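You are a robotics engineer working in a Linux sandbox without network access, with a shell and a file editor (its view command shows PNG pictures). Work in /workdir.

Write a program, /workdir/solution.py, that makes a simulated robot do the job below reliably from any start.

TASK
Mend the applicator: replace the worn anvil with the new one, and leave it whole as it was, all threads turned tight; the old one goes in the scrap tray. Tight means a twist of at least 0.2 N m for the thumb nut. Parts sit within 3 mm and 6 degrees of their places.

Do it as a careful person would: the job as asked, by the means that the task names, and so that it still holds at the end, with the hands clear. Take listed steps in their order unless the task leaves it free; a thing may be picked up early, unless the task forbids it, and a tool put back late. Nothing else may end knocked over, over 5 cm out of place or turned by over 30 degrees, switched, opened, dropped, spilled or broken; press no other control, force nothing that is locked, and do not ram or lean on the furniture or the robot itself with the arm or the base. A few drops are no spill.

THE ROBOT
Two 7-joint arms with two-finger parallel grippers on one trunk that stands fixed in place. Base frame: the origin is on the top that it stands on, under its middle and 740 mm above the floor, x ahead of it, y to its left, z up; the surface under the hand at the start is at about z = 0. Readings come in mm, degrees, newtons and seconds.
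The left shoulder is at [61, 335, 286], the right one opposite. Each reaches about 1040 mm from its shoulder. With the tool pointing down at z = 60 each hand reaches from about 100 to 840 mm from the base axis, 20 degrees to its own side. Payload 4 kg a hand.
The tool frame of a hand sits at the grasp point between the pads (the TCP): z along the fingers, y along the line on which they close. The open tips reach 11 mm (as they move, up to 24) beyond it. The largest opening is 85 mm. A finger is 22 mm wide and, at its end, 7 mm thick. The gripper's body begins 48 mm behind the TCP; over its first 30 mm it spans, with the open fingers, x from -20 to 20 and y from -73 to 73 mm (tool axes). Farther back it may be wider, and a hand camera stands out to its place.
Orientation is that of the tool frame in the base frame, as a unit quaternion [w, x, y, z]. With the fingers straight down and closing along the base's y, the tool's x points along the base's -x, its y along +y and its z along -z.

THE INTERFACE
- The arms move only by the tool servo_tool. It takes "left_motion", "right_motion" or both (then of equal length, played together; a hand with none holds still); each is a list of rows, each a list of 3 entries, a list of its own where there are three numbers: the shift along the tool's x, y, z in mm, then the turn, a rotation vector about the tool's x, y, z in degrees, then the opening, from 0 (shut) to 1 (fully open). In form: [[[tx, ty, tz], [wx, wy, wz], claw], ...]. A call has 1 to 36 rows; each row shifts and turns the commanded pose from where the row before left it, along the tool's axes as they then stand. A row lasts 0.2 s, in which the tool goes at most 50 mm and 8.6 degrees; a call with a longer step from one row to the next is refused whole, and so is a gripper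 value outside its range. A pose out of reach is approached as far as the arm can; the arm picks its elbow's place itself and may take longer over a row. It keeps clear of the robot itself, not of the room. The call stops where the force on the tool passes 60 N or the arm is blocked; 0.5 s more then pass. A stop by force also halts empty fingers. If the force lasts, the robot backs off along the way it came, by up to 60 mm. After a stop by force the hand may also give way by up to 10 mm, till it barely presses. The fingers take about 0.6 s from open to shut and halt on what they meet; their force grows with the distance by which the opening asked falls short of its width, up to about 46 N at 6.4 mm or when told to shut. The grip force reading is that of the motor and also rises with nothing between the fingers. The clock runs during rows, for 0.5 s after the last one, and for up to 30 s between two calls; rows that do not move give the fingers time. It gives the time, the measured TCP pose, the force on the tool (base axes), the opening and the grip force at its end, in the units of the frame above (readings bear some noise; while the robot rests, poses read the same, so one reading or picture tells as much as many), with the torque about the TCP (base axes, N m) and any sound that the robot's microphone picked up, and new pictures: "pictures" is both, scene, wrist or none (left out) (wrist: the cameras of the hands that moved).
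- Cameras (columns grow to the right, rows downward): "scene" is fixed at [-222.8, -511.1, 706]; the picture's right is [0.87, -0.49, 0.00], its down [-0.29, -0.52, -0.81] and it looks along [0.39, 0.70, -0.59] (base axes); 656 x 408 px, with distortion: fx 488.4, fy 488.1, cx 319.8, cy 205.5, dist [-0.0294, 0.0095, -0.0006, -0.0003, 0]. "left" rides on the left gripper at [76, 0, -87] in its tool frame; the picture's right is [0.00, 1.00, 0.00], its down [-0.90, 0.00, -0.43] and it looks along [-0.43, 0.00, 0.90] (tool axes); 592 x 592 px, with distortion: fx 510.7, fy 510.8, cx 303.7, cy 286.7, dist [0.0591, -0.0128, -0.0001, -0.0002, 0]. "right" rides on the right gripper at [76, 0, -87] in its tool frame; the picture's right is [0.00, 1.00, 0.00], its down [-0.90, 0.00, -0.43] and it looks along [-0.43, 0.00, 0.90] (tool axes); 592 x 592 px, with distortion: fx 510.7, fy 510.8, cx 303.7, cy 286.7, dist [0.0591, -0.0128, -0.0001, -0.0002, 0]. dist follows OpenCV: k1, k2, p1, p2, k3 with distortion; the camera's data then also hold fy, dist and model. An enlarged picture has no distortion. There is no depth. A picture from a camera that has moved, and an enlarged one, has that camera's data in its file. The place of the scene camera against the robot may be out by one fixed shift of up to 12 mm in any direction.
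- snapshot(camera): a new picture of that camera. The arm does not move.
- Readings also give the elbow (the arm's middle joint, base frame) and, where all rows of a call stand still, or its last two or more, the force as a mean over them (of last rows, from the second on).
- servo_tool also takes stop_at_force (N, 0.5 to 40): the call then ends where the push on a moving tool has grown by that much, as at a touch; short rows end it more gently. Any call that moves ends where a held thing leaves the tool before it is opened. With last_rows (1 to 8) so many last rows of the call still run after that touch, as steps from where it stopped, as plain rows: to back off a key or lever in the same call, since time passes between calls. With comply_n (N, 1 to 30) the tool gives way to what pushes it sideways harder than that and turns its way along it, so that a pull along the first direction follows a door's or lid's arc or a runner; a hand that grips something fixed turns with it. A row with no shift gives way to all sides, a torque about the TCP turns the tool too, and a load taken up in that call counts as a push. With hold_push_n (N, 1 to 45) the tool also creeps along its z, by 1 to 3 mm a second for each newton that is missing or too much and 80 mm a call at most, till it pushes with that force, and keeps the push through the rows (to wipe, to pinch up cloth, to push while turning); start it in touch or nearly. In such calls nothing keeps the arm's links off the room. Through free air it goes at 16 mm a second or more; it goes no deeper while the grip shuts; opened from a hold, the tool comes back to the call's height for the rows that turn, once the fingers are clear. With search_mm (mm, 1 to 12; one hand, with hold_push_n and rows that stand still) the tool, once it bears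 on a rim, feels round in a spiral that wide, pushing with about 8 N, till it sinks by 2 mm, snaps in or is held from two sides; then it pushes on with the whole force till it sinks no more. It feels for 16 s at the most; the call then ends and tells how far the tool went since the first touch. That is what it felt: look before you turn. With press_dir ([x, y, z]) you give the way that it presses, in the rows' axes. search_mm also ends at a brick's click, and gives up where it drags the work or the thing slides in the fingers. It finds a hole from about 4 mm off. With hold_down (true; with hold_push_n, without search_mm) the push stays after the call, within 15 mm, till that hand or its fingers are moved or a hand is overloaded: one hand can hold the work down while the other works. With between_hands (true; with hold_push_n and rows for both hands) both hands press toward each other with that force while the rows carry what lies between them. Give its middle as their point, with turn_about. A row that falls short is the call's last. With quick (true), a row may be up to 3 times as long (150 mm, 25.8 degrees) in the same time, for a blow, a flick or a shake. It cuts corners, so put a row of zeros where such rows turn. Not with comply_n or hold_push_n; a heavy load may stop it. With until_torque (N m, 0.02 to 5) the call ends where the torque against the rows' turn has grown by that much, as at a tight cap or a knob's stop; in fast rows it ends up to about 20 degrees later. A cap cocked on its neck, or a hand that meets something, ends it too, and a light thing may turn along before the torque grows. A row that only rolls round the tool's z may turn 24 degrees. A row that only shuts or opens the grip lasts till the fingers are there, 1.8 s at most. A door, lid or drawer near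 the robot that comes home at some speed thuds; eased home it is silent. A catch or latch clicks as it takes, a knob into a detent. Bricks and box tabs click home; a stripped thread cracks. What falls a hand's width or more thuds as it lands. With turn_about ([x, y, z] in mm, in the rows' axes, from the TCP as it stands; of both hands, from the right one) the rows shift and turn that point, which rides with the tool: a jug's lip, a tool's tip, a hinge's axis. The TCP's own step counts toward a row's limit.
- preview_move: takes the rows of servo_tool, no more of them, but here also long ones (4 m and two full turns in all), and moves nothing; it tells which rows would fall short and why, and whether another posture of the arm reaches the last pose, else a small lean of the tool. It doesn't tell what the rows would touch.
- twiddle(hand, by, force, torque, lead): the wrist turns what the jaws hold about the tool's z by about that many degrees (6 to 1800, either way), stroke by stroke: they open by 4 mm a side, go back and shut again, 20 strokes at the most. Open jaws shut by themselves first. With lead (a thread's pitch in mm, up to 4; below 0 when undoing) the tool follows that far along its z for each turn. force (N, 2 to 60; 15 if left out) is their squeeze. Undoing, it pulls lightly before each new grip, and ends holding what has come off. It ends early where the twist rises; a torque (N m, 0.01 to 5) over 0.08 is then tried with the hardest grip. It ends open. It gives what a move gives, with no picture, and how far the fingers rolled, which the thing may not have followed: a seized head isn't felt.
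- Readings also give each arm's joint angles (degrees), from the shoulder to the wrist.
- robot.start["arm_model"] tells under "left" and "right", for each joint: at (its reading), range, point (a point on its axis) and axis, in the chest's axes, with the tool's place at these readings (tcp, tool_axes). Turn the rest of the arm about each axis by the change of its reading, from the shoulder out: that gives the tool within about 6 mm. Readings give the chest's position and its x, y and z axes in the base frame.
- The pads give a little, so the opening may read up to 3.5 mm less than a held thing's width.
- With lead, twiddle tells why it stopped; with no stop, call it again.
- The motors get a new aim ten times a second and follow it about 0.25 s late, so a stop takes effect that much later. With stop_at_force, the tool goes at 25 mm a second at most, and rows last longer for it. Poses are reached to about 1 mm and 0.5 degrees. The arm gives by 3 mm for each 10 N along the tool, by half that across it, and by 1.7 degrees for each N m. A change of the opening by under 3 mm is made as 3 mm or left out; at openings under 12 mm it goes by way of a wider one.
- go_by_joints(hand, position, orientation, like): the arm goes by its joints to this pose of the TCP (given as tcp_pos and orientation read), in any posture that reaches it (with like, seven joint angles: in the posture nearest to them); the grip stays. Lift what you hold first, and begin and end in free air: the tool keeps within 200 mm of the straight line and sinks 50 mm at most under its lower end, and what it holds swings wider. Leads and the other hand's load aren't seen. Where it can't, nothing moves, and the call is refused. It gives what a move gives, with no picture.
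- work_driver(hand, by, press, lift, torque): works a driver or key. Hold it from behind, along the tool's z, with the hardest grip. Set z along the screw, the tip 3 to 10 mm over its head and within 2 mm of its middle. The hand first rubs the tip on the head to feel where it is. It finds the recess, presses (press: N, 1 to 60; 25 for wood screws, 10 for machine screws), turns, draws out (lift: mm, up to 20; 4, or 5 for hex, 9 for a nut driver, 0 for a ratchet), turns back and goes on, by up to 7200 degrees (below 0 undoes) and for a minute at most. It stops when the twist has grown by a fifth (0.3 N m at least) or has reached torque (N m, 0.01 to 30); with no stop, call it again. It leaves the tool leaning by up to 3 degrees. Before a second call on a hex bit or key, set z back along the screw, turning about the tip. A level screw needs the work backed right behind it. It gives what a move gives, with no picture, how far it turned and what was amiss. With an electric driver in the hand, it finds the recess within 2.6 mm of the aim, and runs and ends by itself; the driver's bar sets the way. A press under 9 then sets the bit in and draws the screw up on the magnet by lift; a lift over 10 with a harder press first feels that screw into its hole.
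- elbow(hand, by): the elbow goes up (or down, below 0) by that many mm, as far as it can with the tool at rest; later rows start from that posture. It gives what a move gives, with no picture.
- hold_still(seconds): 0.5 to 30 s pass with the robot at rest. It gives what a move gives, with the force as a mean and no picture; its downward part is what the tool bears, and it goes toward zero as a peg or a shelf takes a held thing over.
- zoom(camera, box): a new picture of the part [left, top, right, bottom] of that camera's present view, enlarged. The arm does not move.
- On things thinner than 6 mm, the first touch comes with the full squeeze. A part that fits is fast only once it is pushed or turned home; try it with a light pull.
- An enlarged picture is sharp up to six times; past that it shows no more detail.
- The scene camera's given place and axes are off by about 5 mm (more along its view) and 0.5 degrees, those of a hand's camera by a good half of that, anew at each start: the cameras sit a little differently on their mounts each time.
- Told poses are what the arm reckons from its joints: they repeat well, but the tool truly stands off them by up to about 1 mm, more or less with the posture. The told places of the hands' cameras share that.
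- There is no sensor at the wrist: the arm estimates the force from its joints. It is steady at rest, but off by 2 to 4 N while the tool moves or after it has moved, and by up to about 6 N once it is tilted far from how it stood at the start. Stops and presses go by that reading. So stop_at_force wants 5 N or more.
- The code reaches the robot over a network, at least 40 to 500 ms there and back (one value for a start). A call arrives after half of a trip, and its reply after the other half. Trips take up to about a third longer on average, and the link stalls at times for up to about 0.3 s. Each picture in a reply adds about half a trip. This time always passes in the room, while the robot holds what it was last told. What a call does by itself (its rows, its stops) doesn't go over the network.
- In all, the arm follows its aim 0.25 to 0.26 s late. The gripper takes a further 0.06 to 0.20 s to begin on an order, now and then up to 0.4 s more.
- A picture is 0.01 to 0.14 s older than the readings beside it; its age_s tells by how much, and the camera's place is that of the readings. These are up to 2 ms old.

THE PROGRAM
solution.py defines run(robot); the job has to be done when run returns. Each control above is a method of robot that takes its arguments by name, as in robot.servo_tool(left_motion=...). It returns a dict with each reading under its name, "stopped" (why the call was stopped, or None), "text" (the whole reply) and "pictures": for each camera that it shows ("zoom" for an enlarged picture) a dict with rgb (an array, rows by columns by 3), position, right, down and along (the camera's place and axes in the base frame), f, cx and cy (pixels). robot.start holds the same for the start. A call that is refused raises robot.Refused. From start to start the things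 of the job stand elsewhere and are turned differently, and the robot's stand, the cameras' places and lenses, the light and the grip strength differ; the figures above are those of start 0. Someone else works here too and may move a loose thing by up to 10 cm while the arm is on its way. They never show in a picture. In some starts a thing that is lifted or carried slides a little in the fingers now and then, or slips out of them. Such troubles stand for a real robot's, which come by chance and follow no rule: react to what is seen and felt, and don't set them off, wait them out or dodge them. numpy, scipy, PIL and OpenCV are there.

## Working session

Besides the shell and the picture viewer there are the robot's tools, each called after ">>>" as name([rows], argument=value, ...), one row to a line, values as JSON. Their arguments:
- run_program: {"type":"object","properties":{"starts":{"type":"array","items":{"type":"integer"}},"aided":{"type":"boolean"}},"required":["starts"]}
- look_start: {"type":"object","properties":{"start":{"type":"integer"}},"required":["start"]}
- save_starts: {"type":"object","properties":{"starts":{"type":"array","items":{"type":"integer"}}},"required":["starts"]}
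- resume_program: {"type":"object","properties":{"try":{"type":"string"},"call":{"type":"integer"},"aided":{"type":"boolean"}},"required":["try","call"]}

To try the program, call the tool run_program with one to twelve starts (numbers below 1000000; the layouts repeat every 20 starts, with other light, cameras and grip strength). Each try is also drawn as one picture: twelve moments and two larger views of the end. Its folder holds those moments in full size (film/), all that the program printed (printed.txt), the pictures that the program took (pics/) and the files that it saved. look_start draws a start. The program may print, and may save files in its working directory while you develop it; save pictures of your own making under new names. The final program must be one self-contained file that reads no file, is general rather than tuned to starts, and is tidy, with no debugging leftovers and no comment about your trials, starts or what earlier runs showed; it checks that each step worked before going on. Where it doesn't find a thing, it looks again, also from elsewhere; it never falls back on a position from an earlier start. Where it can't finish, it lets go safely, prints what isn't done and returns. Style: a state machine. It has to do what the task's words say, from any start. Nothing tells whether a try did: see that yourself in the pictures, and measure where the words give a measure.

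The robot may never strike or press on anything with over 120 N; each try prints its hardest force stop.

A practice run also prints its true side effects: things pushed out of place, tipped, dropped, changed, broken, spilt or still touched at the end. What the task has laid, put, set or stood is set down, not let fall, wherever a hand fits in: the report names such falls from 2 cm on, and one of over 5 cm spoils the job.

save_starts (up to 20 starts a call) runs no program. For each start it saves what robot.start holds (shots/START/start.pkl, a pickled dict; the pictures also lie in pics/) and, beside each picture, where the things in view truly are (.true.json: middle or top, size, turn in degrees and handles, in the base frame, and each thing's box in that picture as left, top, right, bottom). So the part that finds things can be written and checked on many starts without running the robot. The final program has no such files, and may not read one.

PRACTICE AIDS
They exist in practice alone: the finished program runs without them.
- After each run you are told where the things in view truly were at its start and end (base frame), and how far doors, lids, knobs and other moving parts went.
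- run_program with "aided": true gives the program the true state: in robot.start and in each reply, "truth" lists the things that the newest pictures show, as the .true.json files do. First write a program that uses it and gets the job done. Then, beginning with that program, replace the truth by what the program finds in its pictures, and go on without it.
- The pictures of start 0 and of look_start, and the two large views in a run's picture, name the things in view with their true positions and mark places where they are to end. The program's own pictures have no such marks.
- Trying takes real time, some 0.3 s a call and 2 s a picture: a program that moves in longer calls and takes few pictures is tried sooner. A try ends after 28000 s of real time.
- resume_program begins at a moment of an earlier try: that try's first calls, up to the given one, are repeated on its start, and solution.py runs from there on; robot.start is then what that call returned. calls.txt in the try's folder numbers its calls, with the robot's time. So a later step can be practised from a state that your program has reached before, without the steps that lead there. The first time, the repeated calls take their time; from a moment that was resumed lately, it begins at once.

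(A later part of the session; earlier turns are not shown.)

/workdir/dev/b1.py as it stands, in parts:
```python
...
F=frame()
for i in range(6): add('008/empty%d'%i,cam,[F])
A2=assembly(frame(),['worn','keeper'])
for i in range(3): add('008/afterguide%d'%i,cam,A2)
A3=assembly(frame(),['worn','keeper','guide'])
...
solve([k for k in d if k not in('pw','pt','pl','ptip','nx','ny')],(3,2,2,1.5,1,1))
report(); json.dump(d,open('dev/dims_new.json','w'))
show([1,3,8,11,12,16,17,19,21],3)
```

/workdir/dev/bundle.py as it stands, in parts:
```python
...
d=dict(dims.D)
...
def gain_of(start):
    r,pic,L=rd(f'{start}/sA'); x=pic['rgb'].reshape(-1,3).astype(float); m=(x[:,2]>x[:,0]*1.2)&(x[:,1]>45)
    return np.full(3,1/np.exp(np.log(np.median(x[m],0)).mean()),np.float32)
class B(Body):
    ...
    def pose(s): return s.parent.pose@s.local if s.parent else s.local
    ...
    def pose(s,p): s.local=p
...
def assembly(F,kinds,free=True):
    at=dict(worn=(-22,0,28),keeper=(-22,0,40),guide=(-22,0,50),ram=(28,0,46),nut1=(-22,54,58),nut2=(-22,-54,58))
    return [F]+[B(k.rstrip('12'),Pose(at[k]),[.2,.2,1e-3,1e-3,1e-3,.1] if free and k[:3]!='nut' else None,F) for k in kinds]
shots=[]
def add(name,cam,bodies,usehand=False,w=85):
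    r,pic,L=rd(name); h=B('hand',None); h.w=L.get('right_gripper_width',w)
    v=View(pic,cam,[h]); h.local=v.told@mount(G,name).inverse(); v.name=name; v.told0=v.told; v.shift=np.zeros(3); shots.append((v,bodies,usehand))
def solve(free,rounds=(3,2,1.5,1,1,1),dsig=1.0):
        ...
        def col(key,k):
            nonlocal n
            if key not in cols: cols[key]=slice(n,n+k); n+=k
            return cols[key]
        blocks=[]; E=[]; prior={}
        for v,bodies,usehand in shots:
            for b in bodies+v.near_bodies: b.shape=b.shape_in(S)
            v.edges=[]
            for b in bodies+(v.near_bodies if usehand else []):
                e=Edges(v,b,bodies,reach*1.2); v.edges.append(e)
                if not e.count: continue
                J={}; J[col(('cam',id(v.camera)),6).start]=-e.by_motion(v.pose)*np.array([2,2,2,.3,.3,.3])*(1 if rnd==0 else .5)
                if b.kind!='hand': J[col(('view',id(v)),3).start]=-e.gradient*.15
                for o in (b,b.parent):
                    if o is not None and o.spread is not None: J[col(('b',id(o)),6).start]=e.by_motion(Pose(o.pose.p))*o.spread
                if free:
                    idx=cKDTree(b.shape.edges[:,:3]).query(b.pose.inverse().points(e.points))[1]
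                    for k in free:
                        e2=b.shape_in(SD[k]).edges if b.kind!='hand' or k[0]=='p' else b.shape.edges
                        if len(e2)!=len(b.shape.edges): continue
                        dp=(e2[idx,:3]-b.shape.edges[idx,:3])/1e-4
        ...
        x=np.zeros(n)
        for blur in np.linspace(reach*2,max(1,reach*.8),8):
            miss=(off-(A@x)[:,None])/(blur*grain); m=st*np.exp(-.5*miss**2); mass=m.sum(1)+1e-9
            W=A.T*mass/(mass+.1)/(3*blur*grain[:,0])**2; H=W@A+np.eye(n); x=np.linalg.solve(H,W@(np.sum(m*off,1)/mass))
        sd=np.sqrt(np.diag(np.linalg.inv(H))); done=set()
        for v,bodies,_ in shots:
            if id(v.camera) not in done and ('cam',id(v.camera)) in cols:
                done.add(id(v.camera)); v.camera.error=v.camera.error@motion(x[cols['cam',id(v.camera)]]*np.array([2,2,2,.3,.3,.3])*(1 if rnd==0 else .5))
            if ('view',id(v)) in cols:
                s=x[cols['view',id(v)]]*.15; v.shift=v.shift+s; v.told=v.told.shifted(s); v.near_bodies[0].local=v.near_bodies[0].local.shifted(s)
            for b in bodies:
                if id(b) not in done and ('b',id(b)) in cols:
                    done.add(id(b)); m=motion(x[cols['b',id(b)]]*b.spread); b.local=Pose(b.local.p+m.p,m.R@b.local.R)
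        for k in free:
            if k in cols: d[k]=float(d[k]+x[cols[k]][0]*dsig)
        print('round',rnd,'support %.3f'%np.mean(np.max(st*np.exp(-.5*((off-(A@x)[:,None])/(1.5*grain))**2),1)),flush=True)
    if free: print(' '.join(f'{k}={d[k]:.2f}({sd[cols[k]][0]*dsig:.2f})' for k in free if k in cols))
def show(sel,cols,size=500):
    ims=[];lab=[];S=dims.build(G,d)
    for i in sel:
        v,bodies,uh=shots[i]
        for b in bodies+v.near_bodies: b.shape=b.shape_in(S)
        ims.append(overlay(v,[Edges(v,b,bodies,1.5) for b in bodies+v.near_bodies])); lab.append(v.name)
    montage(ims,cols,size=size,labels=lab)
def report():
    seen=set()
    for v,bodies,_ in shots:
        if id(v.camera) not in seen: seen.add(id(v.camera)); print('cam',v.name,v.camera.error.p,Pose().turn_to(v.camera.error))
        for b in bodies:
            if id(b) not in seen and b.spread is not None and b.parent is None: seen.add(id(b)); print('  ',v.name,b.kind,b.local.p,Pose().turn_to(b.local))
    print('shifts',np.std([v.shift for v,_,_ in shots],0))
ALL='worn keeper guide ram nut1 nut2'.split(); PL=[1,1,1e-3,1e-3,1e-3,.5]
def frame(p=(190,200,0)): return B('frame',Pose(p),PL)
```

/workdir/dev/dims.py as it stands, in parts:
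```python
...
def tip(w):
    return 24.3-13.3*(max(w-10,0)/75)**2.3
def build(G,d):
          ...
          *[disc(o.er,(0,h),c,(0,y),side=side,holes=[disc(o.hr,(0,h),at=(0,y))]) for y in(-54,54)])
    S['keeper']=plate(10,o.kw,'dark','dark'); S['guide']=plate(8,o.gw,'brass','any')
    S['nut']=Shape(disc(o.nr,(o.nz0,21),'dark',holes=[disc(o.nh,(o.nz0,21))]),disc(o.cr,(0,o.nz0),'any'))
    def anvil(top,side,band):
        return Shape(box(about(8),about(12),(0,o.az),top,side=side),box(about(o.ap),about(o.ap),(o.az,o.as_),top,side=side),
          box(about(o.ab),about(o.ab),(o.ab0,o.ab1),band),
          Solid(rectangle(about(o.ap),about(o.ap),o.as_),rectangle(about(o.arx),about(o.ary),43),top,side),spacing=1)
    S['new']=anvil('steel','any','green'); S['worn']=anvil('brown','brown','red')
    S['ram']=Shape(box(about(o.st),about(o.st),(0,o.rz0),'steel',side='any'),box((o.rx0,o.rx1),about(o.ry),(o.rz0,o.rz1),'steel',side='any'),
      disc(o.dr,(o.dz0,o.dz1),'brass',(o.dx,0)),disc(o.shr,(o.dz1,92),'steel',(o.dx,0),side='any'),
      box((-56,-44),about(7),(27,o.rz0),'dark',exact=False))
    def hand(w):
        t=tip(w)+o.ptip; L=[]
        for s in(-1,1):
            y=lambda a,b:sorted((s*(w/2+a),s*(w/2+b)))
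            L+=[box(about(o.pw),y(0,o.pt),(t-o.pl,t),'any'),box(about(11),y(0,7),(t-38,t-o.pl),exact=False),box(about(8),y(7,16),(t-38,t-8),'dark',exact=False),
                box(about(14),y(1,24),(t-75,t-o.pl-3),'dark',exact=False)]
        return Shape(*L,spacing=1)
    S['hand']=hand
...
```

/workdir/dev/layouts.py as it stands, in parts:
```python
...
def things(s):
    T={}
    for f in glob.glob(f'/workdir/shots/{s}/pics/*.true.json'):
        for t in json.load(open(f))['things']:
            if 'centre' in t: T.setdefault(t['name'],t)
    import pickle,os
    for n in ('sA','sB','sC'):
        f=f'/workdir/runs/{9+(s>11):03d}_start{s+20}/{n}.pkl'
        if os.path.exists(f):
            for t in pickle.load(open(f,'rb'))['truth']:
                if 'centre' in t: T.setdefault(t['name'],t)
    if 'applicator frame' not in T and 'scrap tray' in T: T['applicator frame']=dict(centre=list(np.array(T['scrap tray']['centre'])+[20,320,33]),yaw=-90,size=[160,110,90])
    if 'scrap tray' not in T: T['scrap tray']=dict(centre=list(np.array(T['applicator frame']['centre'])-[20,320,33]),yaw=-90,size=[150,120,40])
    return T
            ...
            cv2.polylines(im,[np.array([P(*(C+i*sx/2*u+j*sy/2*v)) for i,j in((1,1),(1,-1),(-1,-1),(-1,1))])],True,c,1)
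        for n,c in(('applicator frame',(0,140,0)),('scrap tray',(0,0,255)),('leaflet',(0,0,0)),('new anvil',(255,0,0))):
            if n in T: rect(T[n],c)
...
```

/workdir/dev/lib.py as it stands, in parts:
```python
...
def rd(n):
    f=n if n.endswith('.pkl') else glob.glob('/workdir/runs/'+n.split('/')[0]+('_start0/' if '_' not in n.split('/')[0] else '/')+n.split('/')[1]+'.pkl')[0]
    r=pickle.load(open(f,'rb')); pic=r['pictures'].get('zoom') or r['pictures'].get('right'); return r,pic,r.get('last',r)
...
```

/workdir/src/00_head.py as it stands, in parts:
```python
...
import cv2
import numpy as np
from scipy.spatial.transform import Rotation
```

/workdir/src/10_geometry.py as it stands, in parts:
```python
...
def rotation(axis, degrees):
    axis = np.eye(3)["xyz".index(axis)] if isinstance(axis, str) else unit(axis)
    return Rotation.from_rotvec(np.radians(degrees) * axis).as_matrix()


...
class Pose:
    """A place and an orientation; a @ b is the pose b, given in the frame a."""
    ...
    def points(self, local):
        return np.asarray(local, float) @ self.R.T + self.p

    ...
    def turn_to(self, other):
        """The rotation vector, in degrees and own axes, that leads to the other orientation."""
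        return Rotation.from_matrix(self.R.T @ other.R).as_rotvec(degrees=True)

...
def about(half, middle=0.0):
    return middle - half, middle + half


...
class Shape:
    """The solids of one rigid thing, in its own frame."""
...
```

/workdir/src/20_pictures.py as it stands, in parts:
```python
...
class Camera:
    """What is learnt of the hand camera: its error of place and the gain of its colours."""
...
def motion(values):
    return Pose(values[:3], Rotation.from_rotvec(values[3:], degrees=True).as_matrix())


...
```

View /workdir/pics/m.png

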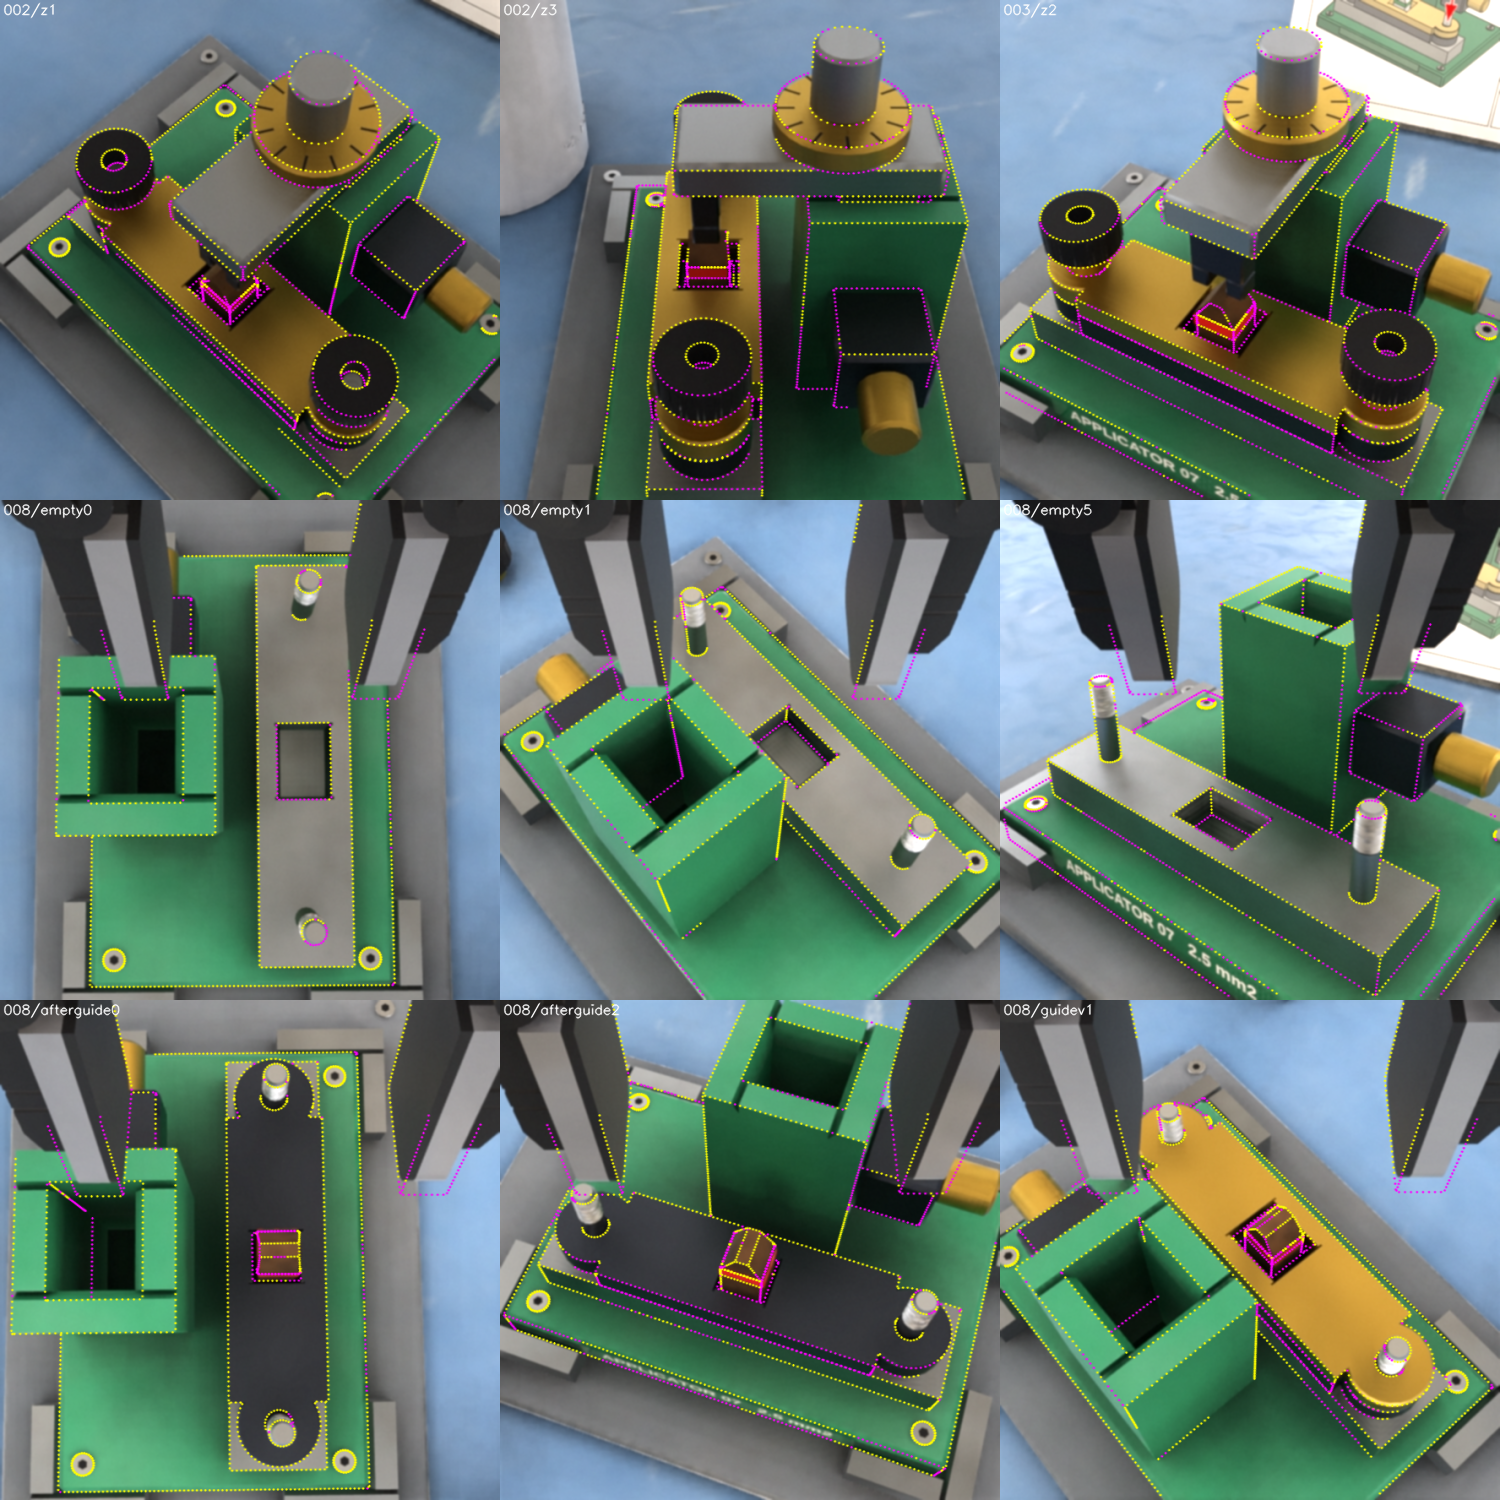

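```bash
cd /workdir; cp dev/dims_new.json dev/dims.json; python - <<'E'
s=open('/workdir/dev/dims.py').read()
s=s.replace("box(about(o.st),about(o.st),(0,o.rz0)","box(about(o.st),about(o.sty),(0,o.rz0)").replace(" st=12,"," st=11,sty=14,pw0=-11,pin=0,pc=0,ptip30=-3,ptip50=-3,ptip85=-3,")
s=s.replace("t=tip(w)+o.ptip;","t=tip(w)+np.interp(w,[0,30,50,85],[o.ptip,o.ptip30,o.ptip50,o.ptip85]);").replace("box(about(o.pw),y(0,o.pt),(t-o.pl,t),'any')","box((o.pw0,o.pw),y(o.pin,o.pt),(t-o.pl,t),'any')").replace("sorted((s*(w/2+a),s*(w/2+b)))","sorted((o.pc+s*(w/2+a),o.pc+s*(w/2+b)))")
s="import numpy as np\n"+s
open('/workdir/dev/dims.py','w').write(s)
s=open('/workdir/dev/bundle.py').read()
s=s.replace("                if b.kind!='hand': J","                if FOCAL: J[col(('f',id(v.camera)),1).start]=np.sum((e.pixels-v.centre)*e.across,1)[:,None]*.005\n                if b.kind!='hand': J")
s=s.replace("            if ('view',id(v)) in cols:","            if FOCAL: v.k=getattr(v,'k',1)*(1+.005*x[cols['f',id(v.camera)]][0]); v.f*=1+.005*x[cols['f',id(v.camera)]][0]\n            if ('view',id(v)) in cols:")
s=s.replace("shots=[]","shots=[]; FOCAL='focal' in sys.argv").replace("Pose().turn_to(v.camera.error))","Pose().turn_to(v.camera.error),getattr(v,'k',1))")
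open('/workdir/dev/bundle.py','w').write(s)
E
cat > dev/b2.py <<'E'
from bundle import *
d.update(ptip=-3,pt=7,pw=11)
cam=Camera(); cam.gain[:]=1/95; cam.error=motion(np.array([2.5,2.9,5.8,-.14,-.09,.2]))
A=assembly(frame(),ALL)
for n in ['002/z%d'%i for i in (1,3,5)]+['003/z%d'%i for i in (1,2,3,5)]: add(n,cam,A)
F=frame()
for i in range(6): add('008/empty%d'%i,cam,[F],True)
A2=assembly(frame(),['worn','keeper'])
for i in range(3): add('008/afterguide%d'%i,cam,A2,True)
for w in (0,10,20,30,40,60,80): add('003/fing%d'%w,cam,[],True,w)
for n in ('003/m0','003/m1','003/m2','003/m3','003/m4','003/m5'): add(n,cam,A)
solve('pw pw0 pt pin pc ptip ptip30 ptip50 ptip85'.split(),(3,2,2,1.5,1,1))
report(); json.dump(d,open('dev/dims_new.json','w'))
show([7,9,13,16,18,22],3)
E
rm -f pics/m.png; python dev/b2.py focal | tail -8;  python dev/b2.py | tail -7
```

```text
round 4 support 0.545
round 5 support 0.545
pw=12.43(0.15) pw0=-8.38(0.26) pt=5.75(0.06) pin=-0.75(0.05) pc=0.26(0.06) ptip=-6.66(0.35) ptip30=-6.56(0.27) ptip50=-5.49(0.28) ptip85=-4.20(0.28)
cam 002/z1 [2.76 2.92 6.54] [-0.14 -0.12  0.26] 0.9971359646390547
   002/z1 frame [190.46 199.87  -0.  ] [ 0.   -0.    0.08]
   008/empty0 frame [190.39 199.57  -0.  ] [0.   0.   0.09]
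   008/afterguide0 frame [190.52 199.49  -0.  ] [ 0.   -0.    0.08]
shifts [0.13 0.14 0.16]
round 5 support 0.545
pw=12.59(0.14) pw0=-8.25(0.25) pt=5.76(0.06) pin=-0.74(0.05) pc=0.24(0.06) ptip=-7.00(0.33) ptip30=-6.92(0.24) ptip50=-5.60(0.26) ptip85=-4.76(0.24)
cam 002/z1 [2.73 2.93 5.79] [-0.14 -0.11  0.26] 1
   002/z1 frame [190.45 199.85  -0.  ] [ 0.   -0.    0.08]
   008/empty0 frame [190.39 199.57  -0.  ] [0.   0.   0.09]
   008/afterguide0 frame [190.52 199.5    0.  ] [ 0.   -0.    0.08]
shifts [0.13 0.14 0.15]
```

View /workdir/pics/m.png

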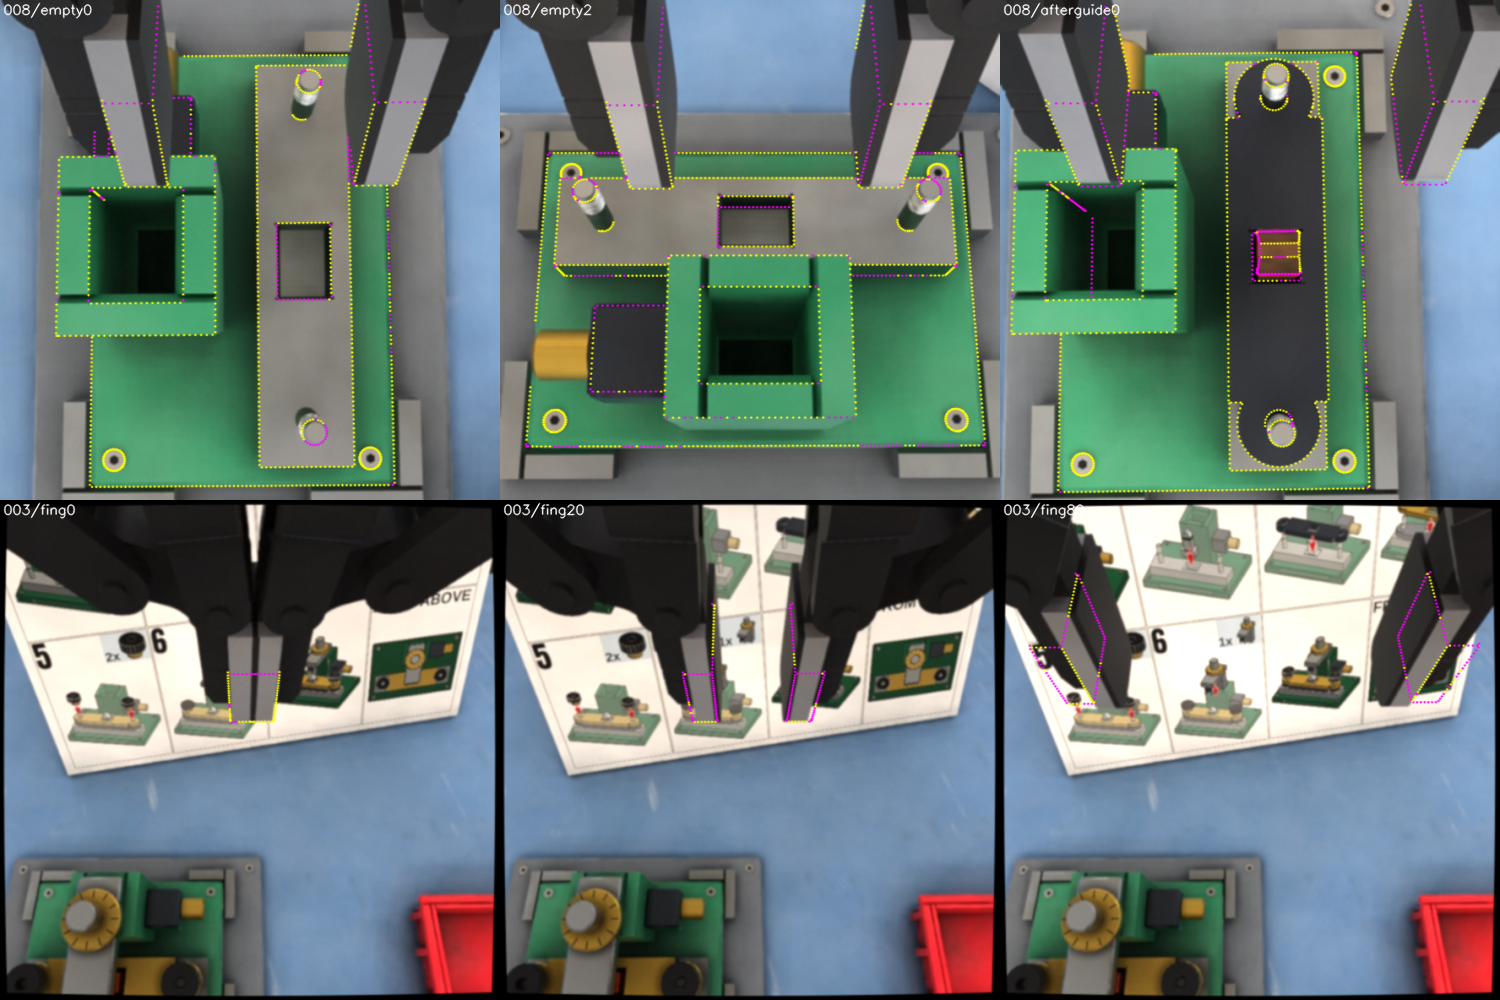

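```bash
cd /workdir; python - <<'E'
s=open('/workdir/dev/dims.py').read()
a=s.index("            L+=["); b=s.index("        return Shape(*L")
s=s[:a]+"""            L+=[box((o.pw0,o.pw),y(o.pin,o.pin1),(t-o.pl,t),'dark'),box((o.pw0,o.pw),y(o.pin1,o.pt),(t-o.pl,t),'any'),box(about(7),y(7.5,15),(t-38,t-8),'dark',exact=False),
                box(about(13),y(1,24),(t-75,t-o.pl-3),'dark',exact=False)]
"""+s[b:]
s=s.replace("pin=0,","pin=0,pin1=1.2,")
open('/workdir/dev/dims.py','w').write(s)
E
cat > dev/b3.py <<'E'
from bundle import *
import layouts
d.update(ptip=-2,ptip30=-2,ptip50=-2,ptip85=-2,pt=7.5,pw=11,pw0=-11,pl=37.5)
S=[f'{9+(s>31):03d}_start{s}' for s in (20,21,22,23,25,26,29,32)]
for s in S:
    cam=Camera(); cam.gain=gain_of(s); A=assembly(frame([*layouts.things(int(s[-2:])-20)['applicator frame']['centre'][:2],0]),ALL,False)
    for n in('c0','c1','c2'): add(f'{s}/{n}',cam,A)
solve([],(6,4,2,1))
for i,s in enumerate(S):
    for n in('f0','f26'): add(f'{s}/{n}',shots[3*i][0].camera,[],True)
solve('pw pw0 pt pin pin1 pl pc ptip ptip30 ptip50 ptip85'.split(),(4,3,2,2,1.5,1,1))
report(); json.dump(d,open('dev/dims_new.json','w'))
show([24,25,26,27,30,31],3)
E
rm -f pics/m.png; time python dev/b3.py
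```

```text
round 0 support 0.459
round 1 support 0.538
round 2 support 0.545
round 3 support 0.548
round 0 support 0.534
round 1 support 0.562
round 2 support 0.582
round 3 support 0.587
round 4 support 0.590
round 5 support 0.591
round 6 support 0.591
pw=14.53(0.10) pw0=-6.08(0.18) pt=5.37(0.03) pin=-0.74(0.02) pin1=0.70(0.02) pl=31.94(0.13) pc=0.12(0.06) ptip=-10.69(0.18) ptip30=-10.31(0.18)
cam 009_start20/c0 [-0.59 -0.29  1.36] [ 0.18 -0.25 -0.31] 1
   009_start20/c0 frame [189.61 200.33   0.  ] [ 0.   -0.   -0.17]
cam 009_start21/c0 [-1.61  2.85  1.28] [ 0.07 -0.09 -0.1 ] 1
   009_start21/c0 frame [190.57 199.42   0.  ] [-0.   -0.   -0.02]
cam 009_start22/c0 [ 1.02  2.21 -3.29] [ 0.4  0.1 -0.1] 1
   009_start22/c0 frame [190.07 198.66  -0.  ] [-0.   -0.   -0.03]
cam 009_start23/c0 [3.13 3.11 6.14] [ 0.17  0.23 -0.27] 1
   009_start23/c0 frame [140.39 149.12  -0.  ] [-0.   -0.    0.43]
cam 009_start25/c0 [-0.09  0.57 -7.05] [0.28 0.01 0.05] 1
   009_start25/c0 frame [190.79 199.37  -0.  ] [ 0.  -0.   0.2]
cam 009_start26/c0 [-0.34  3.01 -0.77] [ 0.07 -0.18  0.44] 1
   009_start26/c0 frame [139.21 151.21  -0.  ] [ 0.   -0.   -0.19]
cam 009_start29/c0 [-0.94 -0.3  -4.83] [0.04 0.01 0.36] 1
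   009_start29/c0 frame [190.28 200.82   0.  ] [ 0.   -0.   -0.41]
cam 010_start32/c0 [ 1.28  0.91 -3.47] [-0.23 -0.2  -0.24] 1
   010_start32/c0 frame [189.9  201.43  -0.  ] [ 0.   -0.    0.01]
shifts [0.11 0.13 0.22]
real	0m42.157s
user	0m49.746s
sys	0m3.468s
```

View /workdir/pics/m.png

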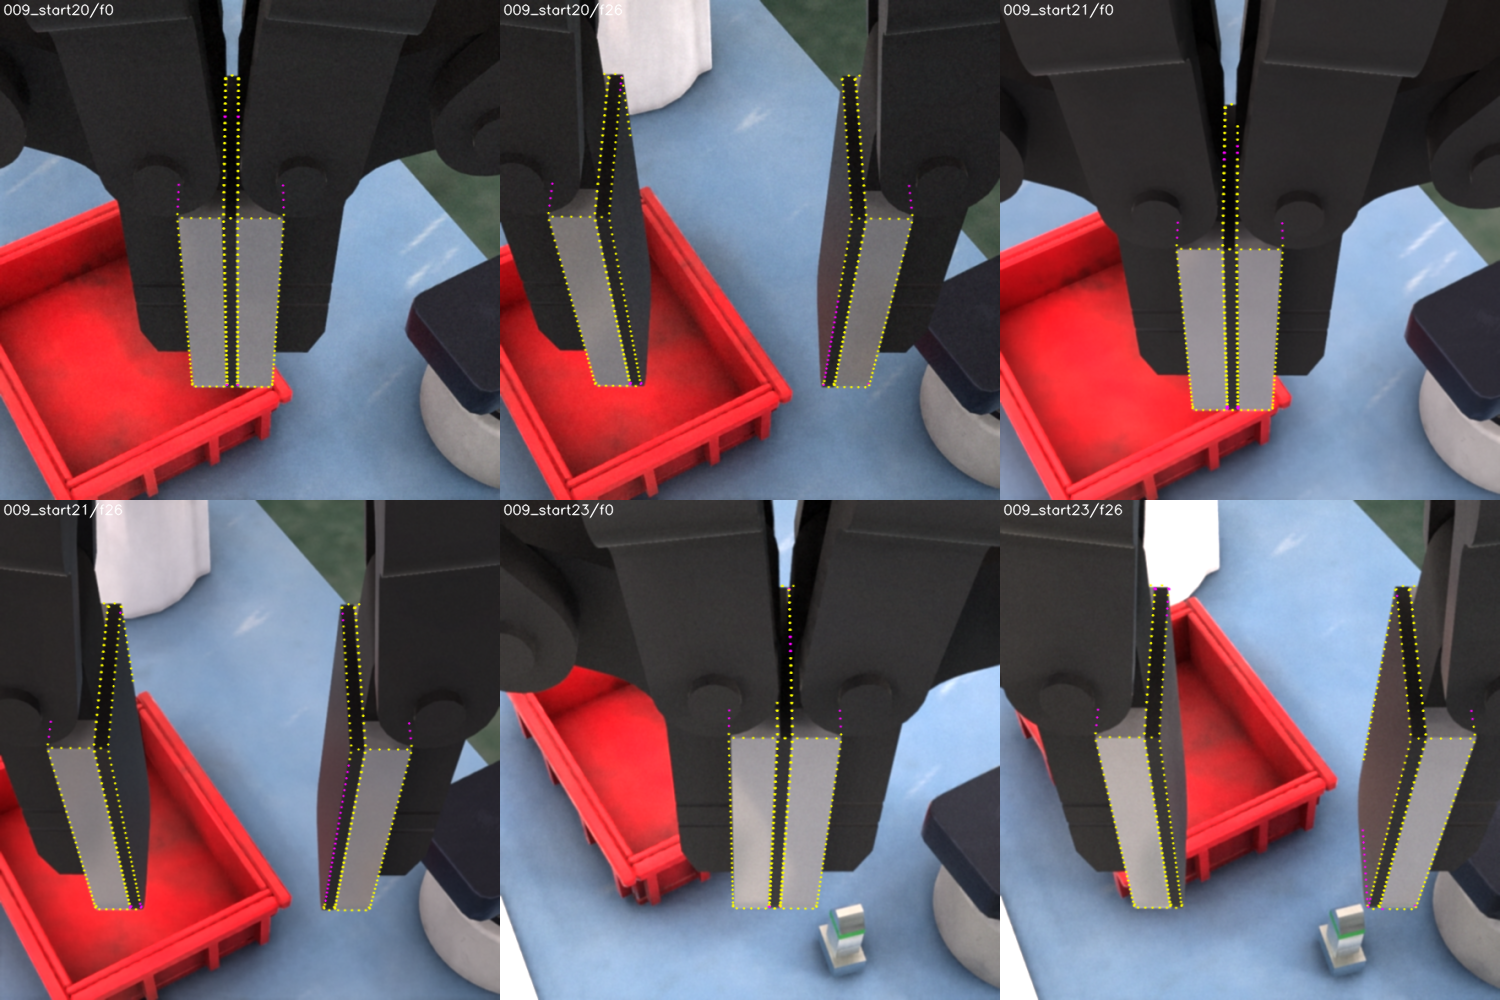

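```bash
cd /workdir; cat > dev/b4.py <<'E'
from bundle import *
import layouts
d.update(ptip=-5,ptip30=-4.7,ptip50=-4.5,ptip85=-4,pt=6.4,pin=0,pin1=1.5,pw=11,pw0=-11,pl=33.8,pc=0,ap=7,ab=7.1,ab0=32,ab1=35,as_=36,st=11,sty=14)
S=[f'{9+(s>31):03d}_start{s}' for s in (20,21,22,23,26,29,32)]; cams={}
for s in S:
    cam=cams[s]=Camera(); cam.gain=gain_of(s); A=assembly(frame([*layouts.things(int(s[-2:])-20)['applicator frame']['centre'][:2],0]),ALL,False)
    for n in('c0','c1','c2'): add(f'{s}/{n}',cam,A)
solve([],(6,4,2))
for s in S: add(f'{s}/f26',cams[s],[],True)
solve('pt pin pin1 pl ptip30'.split(),(3,2,1.5,1))
n0=len(shots)
for s in S:
    t=layouts.things(int(s[-2:])-20)['new anvil']; a=B('new',Pose([*t['centre'][:2],0],rotation('z',t['yaw']+90)),[1,1,1e-3,1e-3,1e-3,1])
    for n in('a0','a1','a2'): add(f'{s}/{n}',cams[s],[a])
cam=Camera(); cam.gain[:]=1/95; cam.error=motion(np.array([2.73,2.93,5.79,-.14,-.11,.26])); F=frame((190.4,199.6,0))
for i in range(4): add('008/empty%d'%i,cam,[F])
A=assembly(frame((190.4,199.8,0)),ALL)
for n in ['002/z%d'%i for i in (1,3,5)]+['003/z%d'%i for i in (1,2,3,5)]: add(n,cam,A)
r=rd('004/ramv1')[0]; print([t for t in r['truth'] if 'ram' in t['name']]); print([t for t in rd('008/nutsv')[0]['truth'] if 'nut' in t['name']])
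solve('az ap ab ab0 ab1 as_ arx ary'.split(),(2,1.5,1,.7,.7))
report(); json.dump(d,open('dev/dims_new.json','w'))
show([n0,n0+1,n0+4,n0+6,n0+10,n0+14],3)
E
rm -f pics/m.png; time python dev/b4.py | grep -v round
```

```text
pt=6.52(0.04) pin=-0.06(0.03) pin1=1.51(0.03) pl=33.71(0.16) ptip30=-4.44(0.19)
[{'name': 'applicator ram', 'centre': [299.0, -250.0, 32.0], 'size': [38.0, 74.0, 92.0], 'yaw': -90.0, 'tilt': 32, 'foot_top_z': [-27.0, 91.0]}, {'name': 'applicator frame', 'centre': [190.0, 200.0, 53.0], 'size': [160.0, 110.0, 90.0], 'yaw': -90.0, 'tilt': 0, 'foot_top_z': [8.0, 98.0]}]
[{'name': 'thumb nut', 'centre': [201.0, 29.0, 11.0], 'size': [26.0, 26.0, 21.0], 'yaw': 52.0, 'tilt': 0, 'foot_top_z': [0.0, 21.0]}, {'name': 'thumb nut', 'centre': [150.0, 30.0, 11.0], 'size': [26.0, 26.0, 21.0], 'yaw': 117.0, 'tilt': 0, 'foot_top_z': [0.0, 21.0]}]
az=11.20(0.08) ap=6.71(0.01) ab=6.92(0.02) ab0=31.29(0.10) ab1=35.87(0.09) as_=35.38(0.06) arx=5.84(0.04) ary=2.02(0.03)
cam 009_start20/c0 [-0.75 -0.39  1.42] [ 0.19 -0.22 -0.28] 1
   009_start20/c0 frame [189.63 200.38   0.  ] [ 0.   -0.   -0.18]
cam 009_start21/c0 [-2.23  3.06  1.32] [ 0.18  0.04 -0.37] 1
   009_start21/c0 frame [190.63 199.49   0.  ] [-0.   -0.    0.28]
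cam 009_start22/c0 [ 0.66  2.28 -3.39] [ 0.4   0.19 -0.3 ] 1
   009_start22/c0 frame [190.1  198.64  -0.  ] [-0.   -0.    0.19]
cam 009_start23/c0 [3.38 3.3  6.3 ] [ 0.22  0.18 -0.17] 1
   009_start23/c0 frame [140.41 149.12  -0.  ] [-0.   -0.    0.32]
cam 009_start26/c0 [-0.35  3.28 -0.74] [ 0.17 -0.21  0.58] 1
   009_start26/c0 frame [139.24 151.28  -0.  ] [ 0.   -0.   -0.34]
cam 009_start29/c0 [-1.54 -0.41 -4.87] [0.04 0.14 0.12] 1
   009_start29/c0 frame [190.32 200.83  -0.  ] [ 0.   -0.   -0.14]
cam 010_start32/c0 [ 1.35  0.91 -3.52] [-0.21 -0.22 -0.13] 1
   010_start32/c0 frame [189.92 201.46  -0.  ] [ 0.   -0.   -0.11]
   009_start20/a0 new [55.37 74.7   0.  ] [ 0.   -0.   22.16]
   009_start21/a0 new [193.32  38.84   0.  ] [ 0.    0.   68.05]
   009_start22/a0 new [ 44.99 117.51  -0.  ] [ -0.     0.   179.84]
   009_start23/a0 new [ 98.58 -28.27   0.  ] [ -0.    -0.   -13.85]
   009_start26/a0 new [106.55   6.74   0.  ] [  0.    0.  106.7]
   009_start29/a0 new [ 62.13 157.92   0.  ] [ 0.    0.   46.65]
   010_start32/a0 new [233.96  24.37   0.  ] [ 0.   -0.   20.83]
cam 008/empty0 [2.48 3.03 5.78] [-0.12 -0.1   0.22] 1
   008/empty0 frame [190.29 199.64   0.  ] [ 0.   -0.    0.14]
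   002/z1 frame [190.6  199.81  -0.  ] [ 0.   -0.    0.11]
shifts [0.17 0.17 0.22]
real	0m56.250s
user	1m7.932s
sys	0m6.776s
```

View /workdir/pics/m.png

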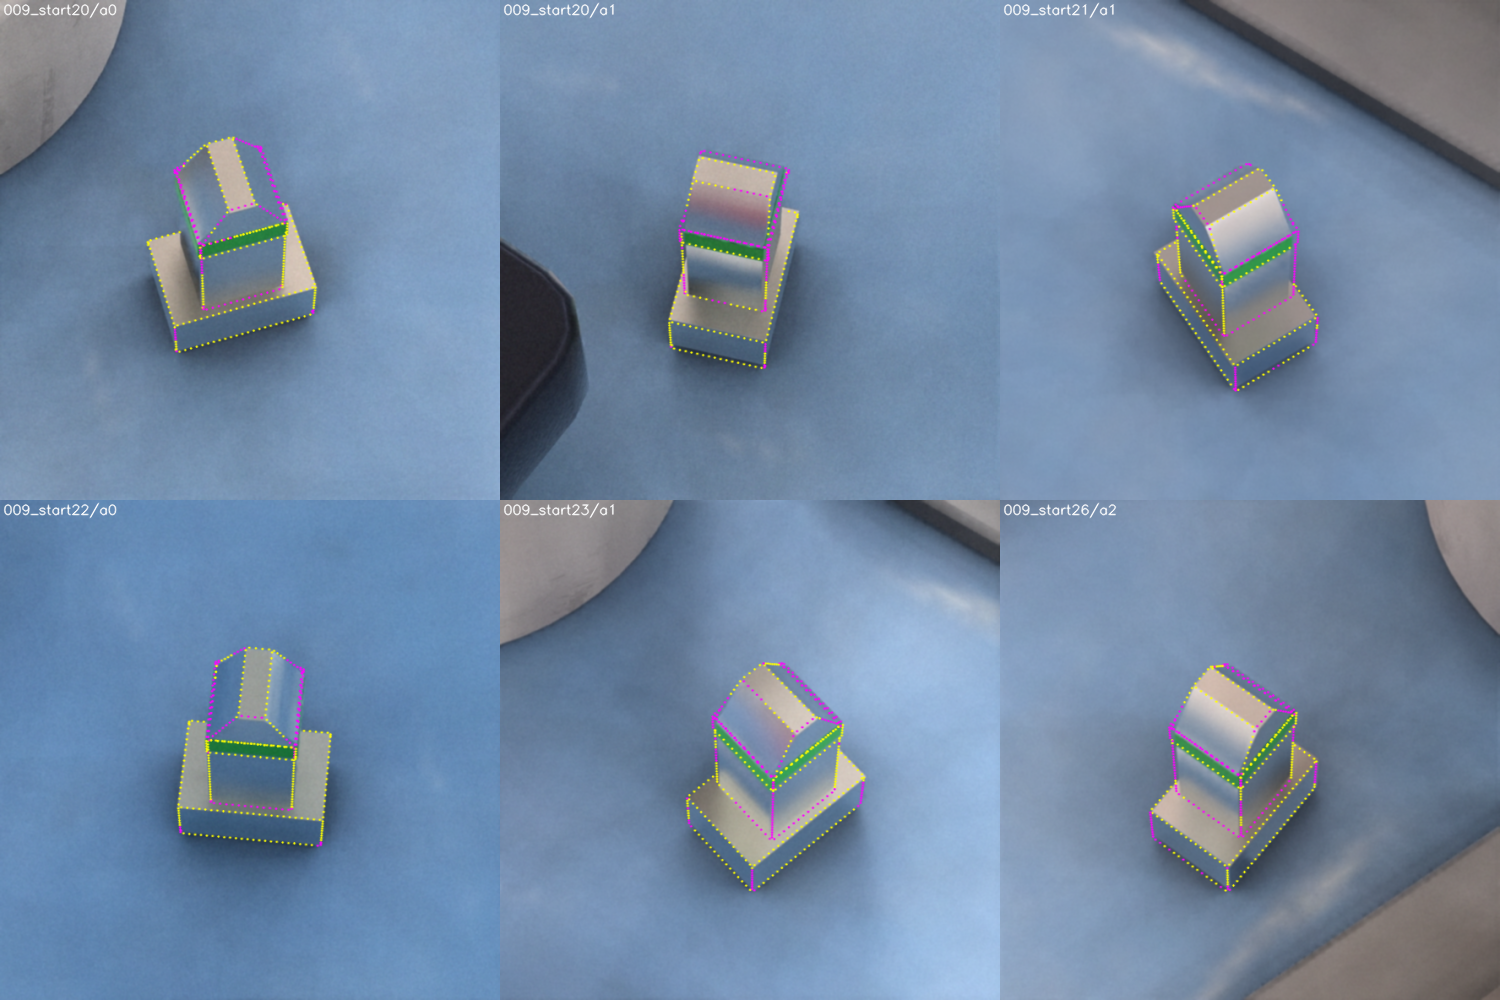

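```bash
cd /workdir; cp dev/dims_new.json dev/dims.json; sed -i "s/box((-56,-44),about(7),(27,o.rz0),'dark',exact=False))/box((o.bx0,o.bx1),about(o.bly),(o.blz,o.rz0),'dark'))/; s/ st=11,/ bx0=-54,bx1=-46,bly=7,blz=27,st=11,/" dev/dims.py; cat > dev/b5.py <<'E'
from bundle import *
cam=Camera(); cam.gain[:]=1/95; cam.error=motion(np.array([2.5,3.0,5.78,-.12,-.1,.22])); F=frame((190.4,199.6,0))
for i in range(4): add('008/empty%d'%i,cam,[F])
A=assembly(frame((190.4,199.8,0)),ALL)
for n in ['002/z%d'%i for i in (1,3,5)]+['003/z%d'%i for i in (1,2,3,5)]+['003/m%d'%i for i in range(6)]: add(n,cam,A)
n0=len(shots)
R=B('ram',Pose((299,-250,32),rotation('y',-32))@Pose((21,0,-46)),[1,1,1,1,1,1])
for i in range(4): add('004/ramv%d'%i,cam,[R])
add('007/ram_grip',cam,assembly(frame((190.4,199.8,0)),ALL))
N=[B('nut',Pose((201,29,0)),[1,1,1e-3,1e-3,1e-3,1e-3]),B('nut',Pose((150,30,0)),[1,1,1e-3,1e-3,1e-3,1e-3])]
add('008/nutsv',cam,N)
solve([],(4,3,2))
solve('st sty rx0 rx1 ry rz0 rz1 dx dr dz0 dz1 shr bx0 bx1 bly blz nr nz0 nh cr'.split(),(3,2,1.5,1,.7,.7))
report(); json.dump(d,open('dev/dims_new.json','w'))
show([n0+1,n0+2,n0+3,n0+4,n0+5,8],3)
print(R.pose.points([[-d['st'],0,0],[d['bx0'],0,d['blz']]]))
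E
rm -f pics/m.png; time python dev/b5.py | grep -v round
```

```text
st=10.05(0.06) sty=13.12(0.08) rx0=-58.04(0.09) rx1=16.01(0.09) ry=15.01(0.03) rz0=53.87(0.07) rz1=62.96(0.06) dx=-12.13(0.09) dr=18.02(0.03) dz0=64.41(0.08) dz1=72.82(0.06) shr=8.90(0.04) bx0=-53.92(0.11) bx1=-46.08(0.12) bly=8.45(0.08) blz=29.63(0.15) nr=12.81(0.03) nz0=9.60(0.11) nh=4.25(0.04) cr=7.39(0.14)
cam 008/empty0 [2.78 3.07 5.72] [-0.11 -0.12  0.28] 1
   008/empty0 frame [190.44 199.6    0.  ] [ 0.   -0.    0.08]
   002/z1 frame [190.46 199.82  -0.  ] [ 0.   -0.    0.06]
   004/ramv0 ram [ 341.62 -250.25    3.34] [ -0.04 -31.98  -0.25]
   007/ram_grip frame [190.52 199.54  -0.  ] [0.   0.   0.04]
   008/nutsv nut [201.47  29.27  -0.  ] [-0.  0.  0.]
   008/nutsv nut [150.18  30.32  -0.  ] [-0. -0.  0.]
shifts [0.15 0.15 0.16]
[[ 333.09 -250.21   -1.98]
 [ 280.19 -249.99   -0.08]]
real	0m23.436s
user	0m27.443s
sys	0m0.991s
```

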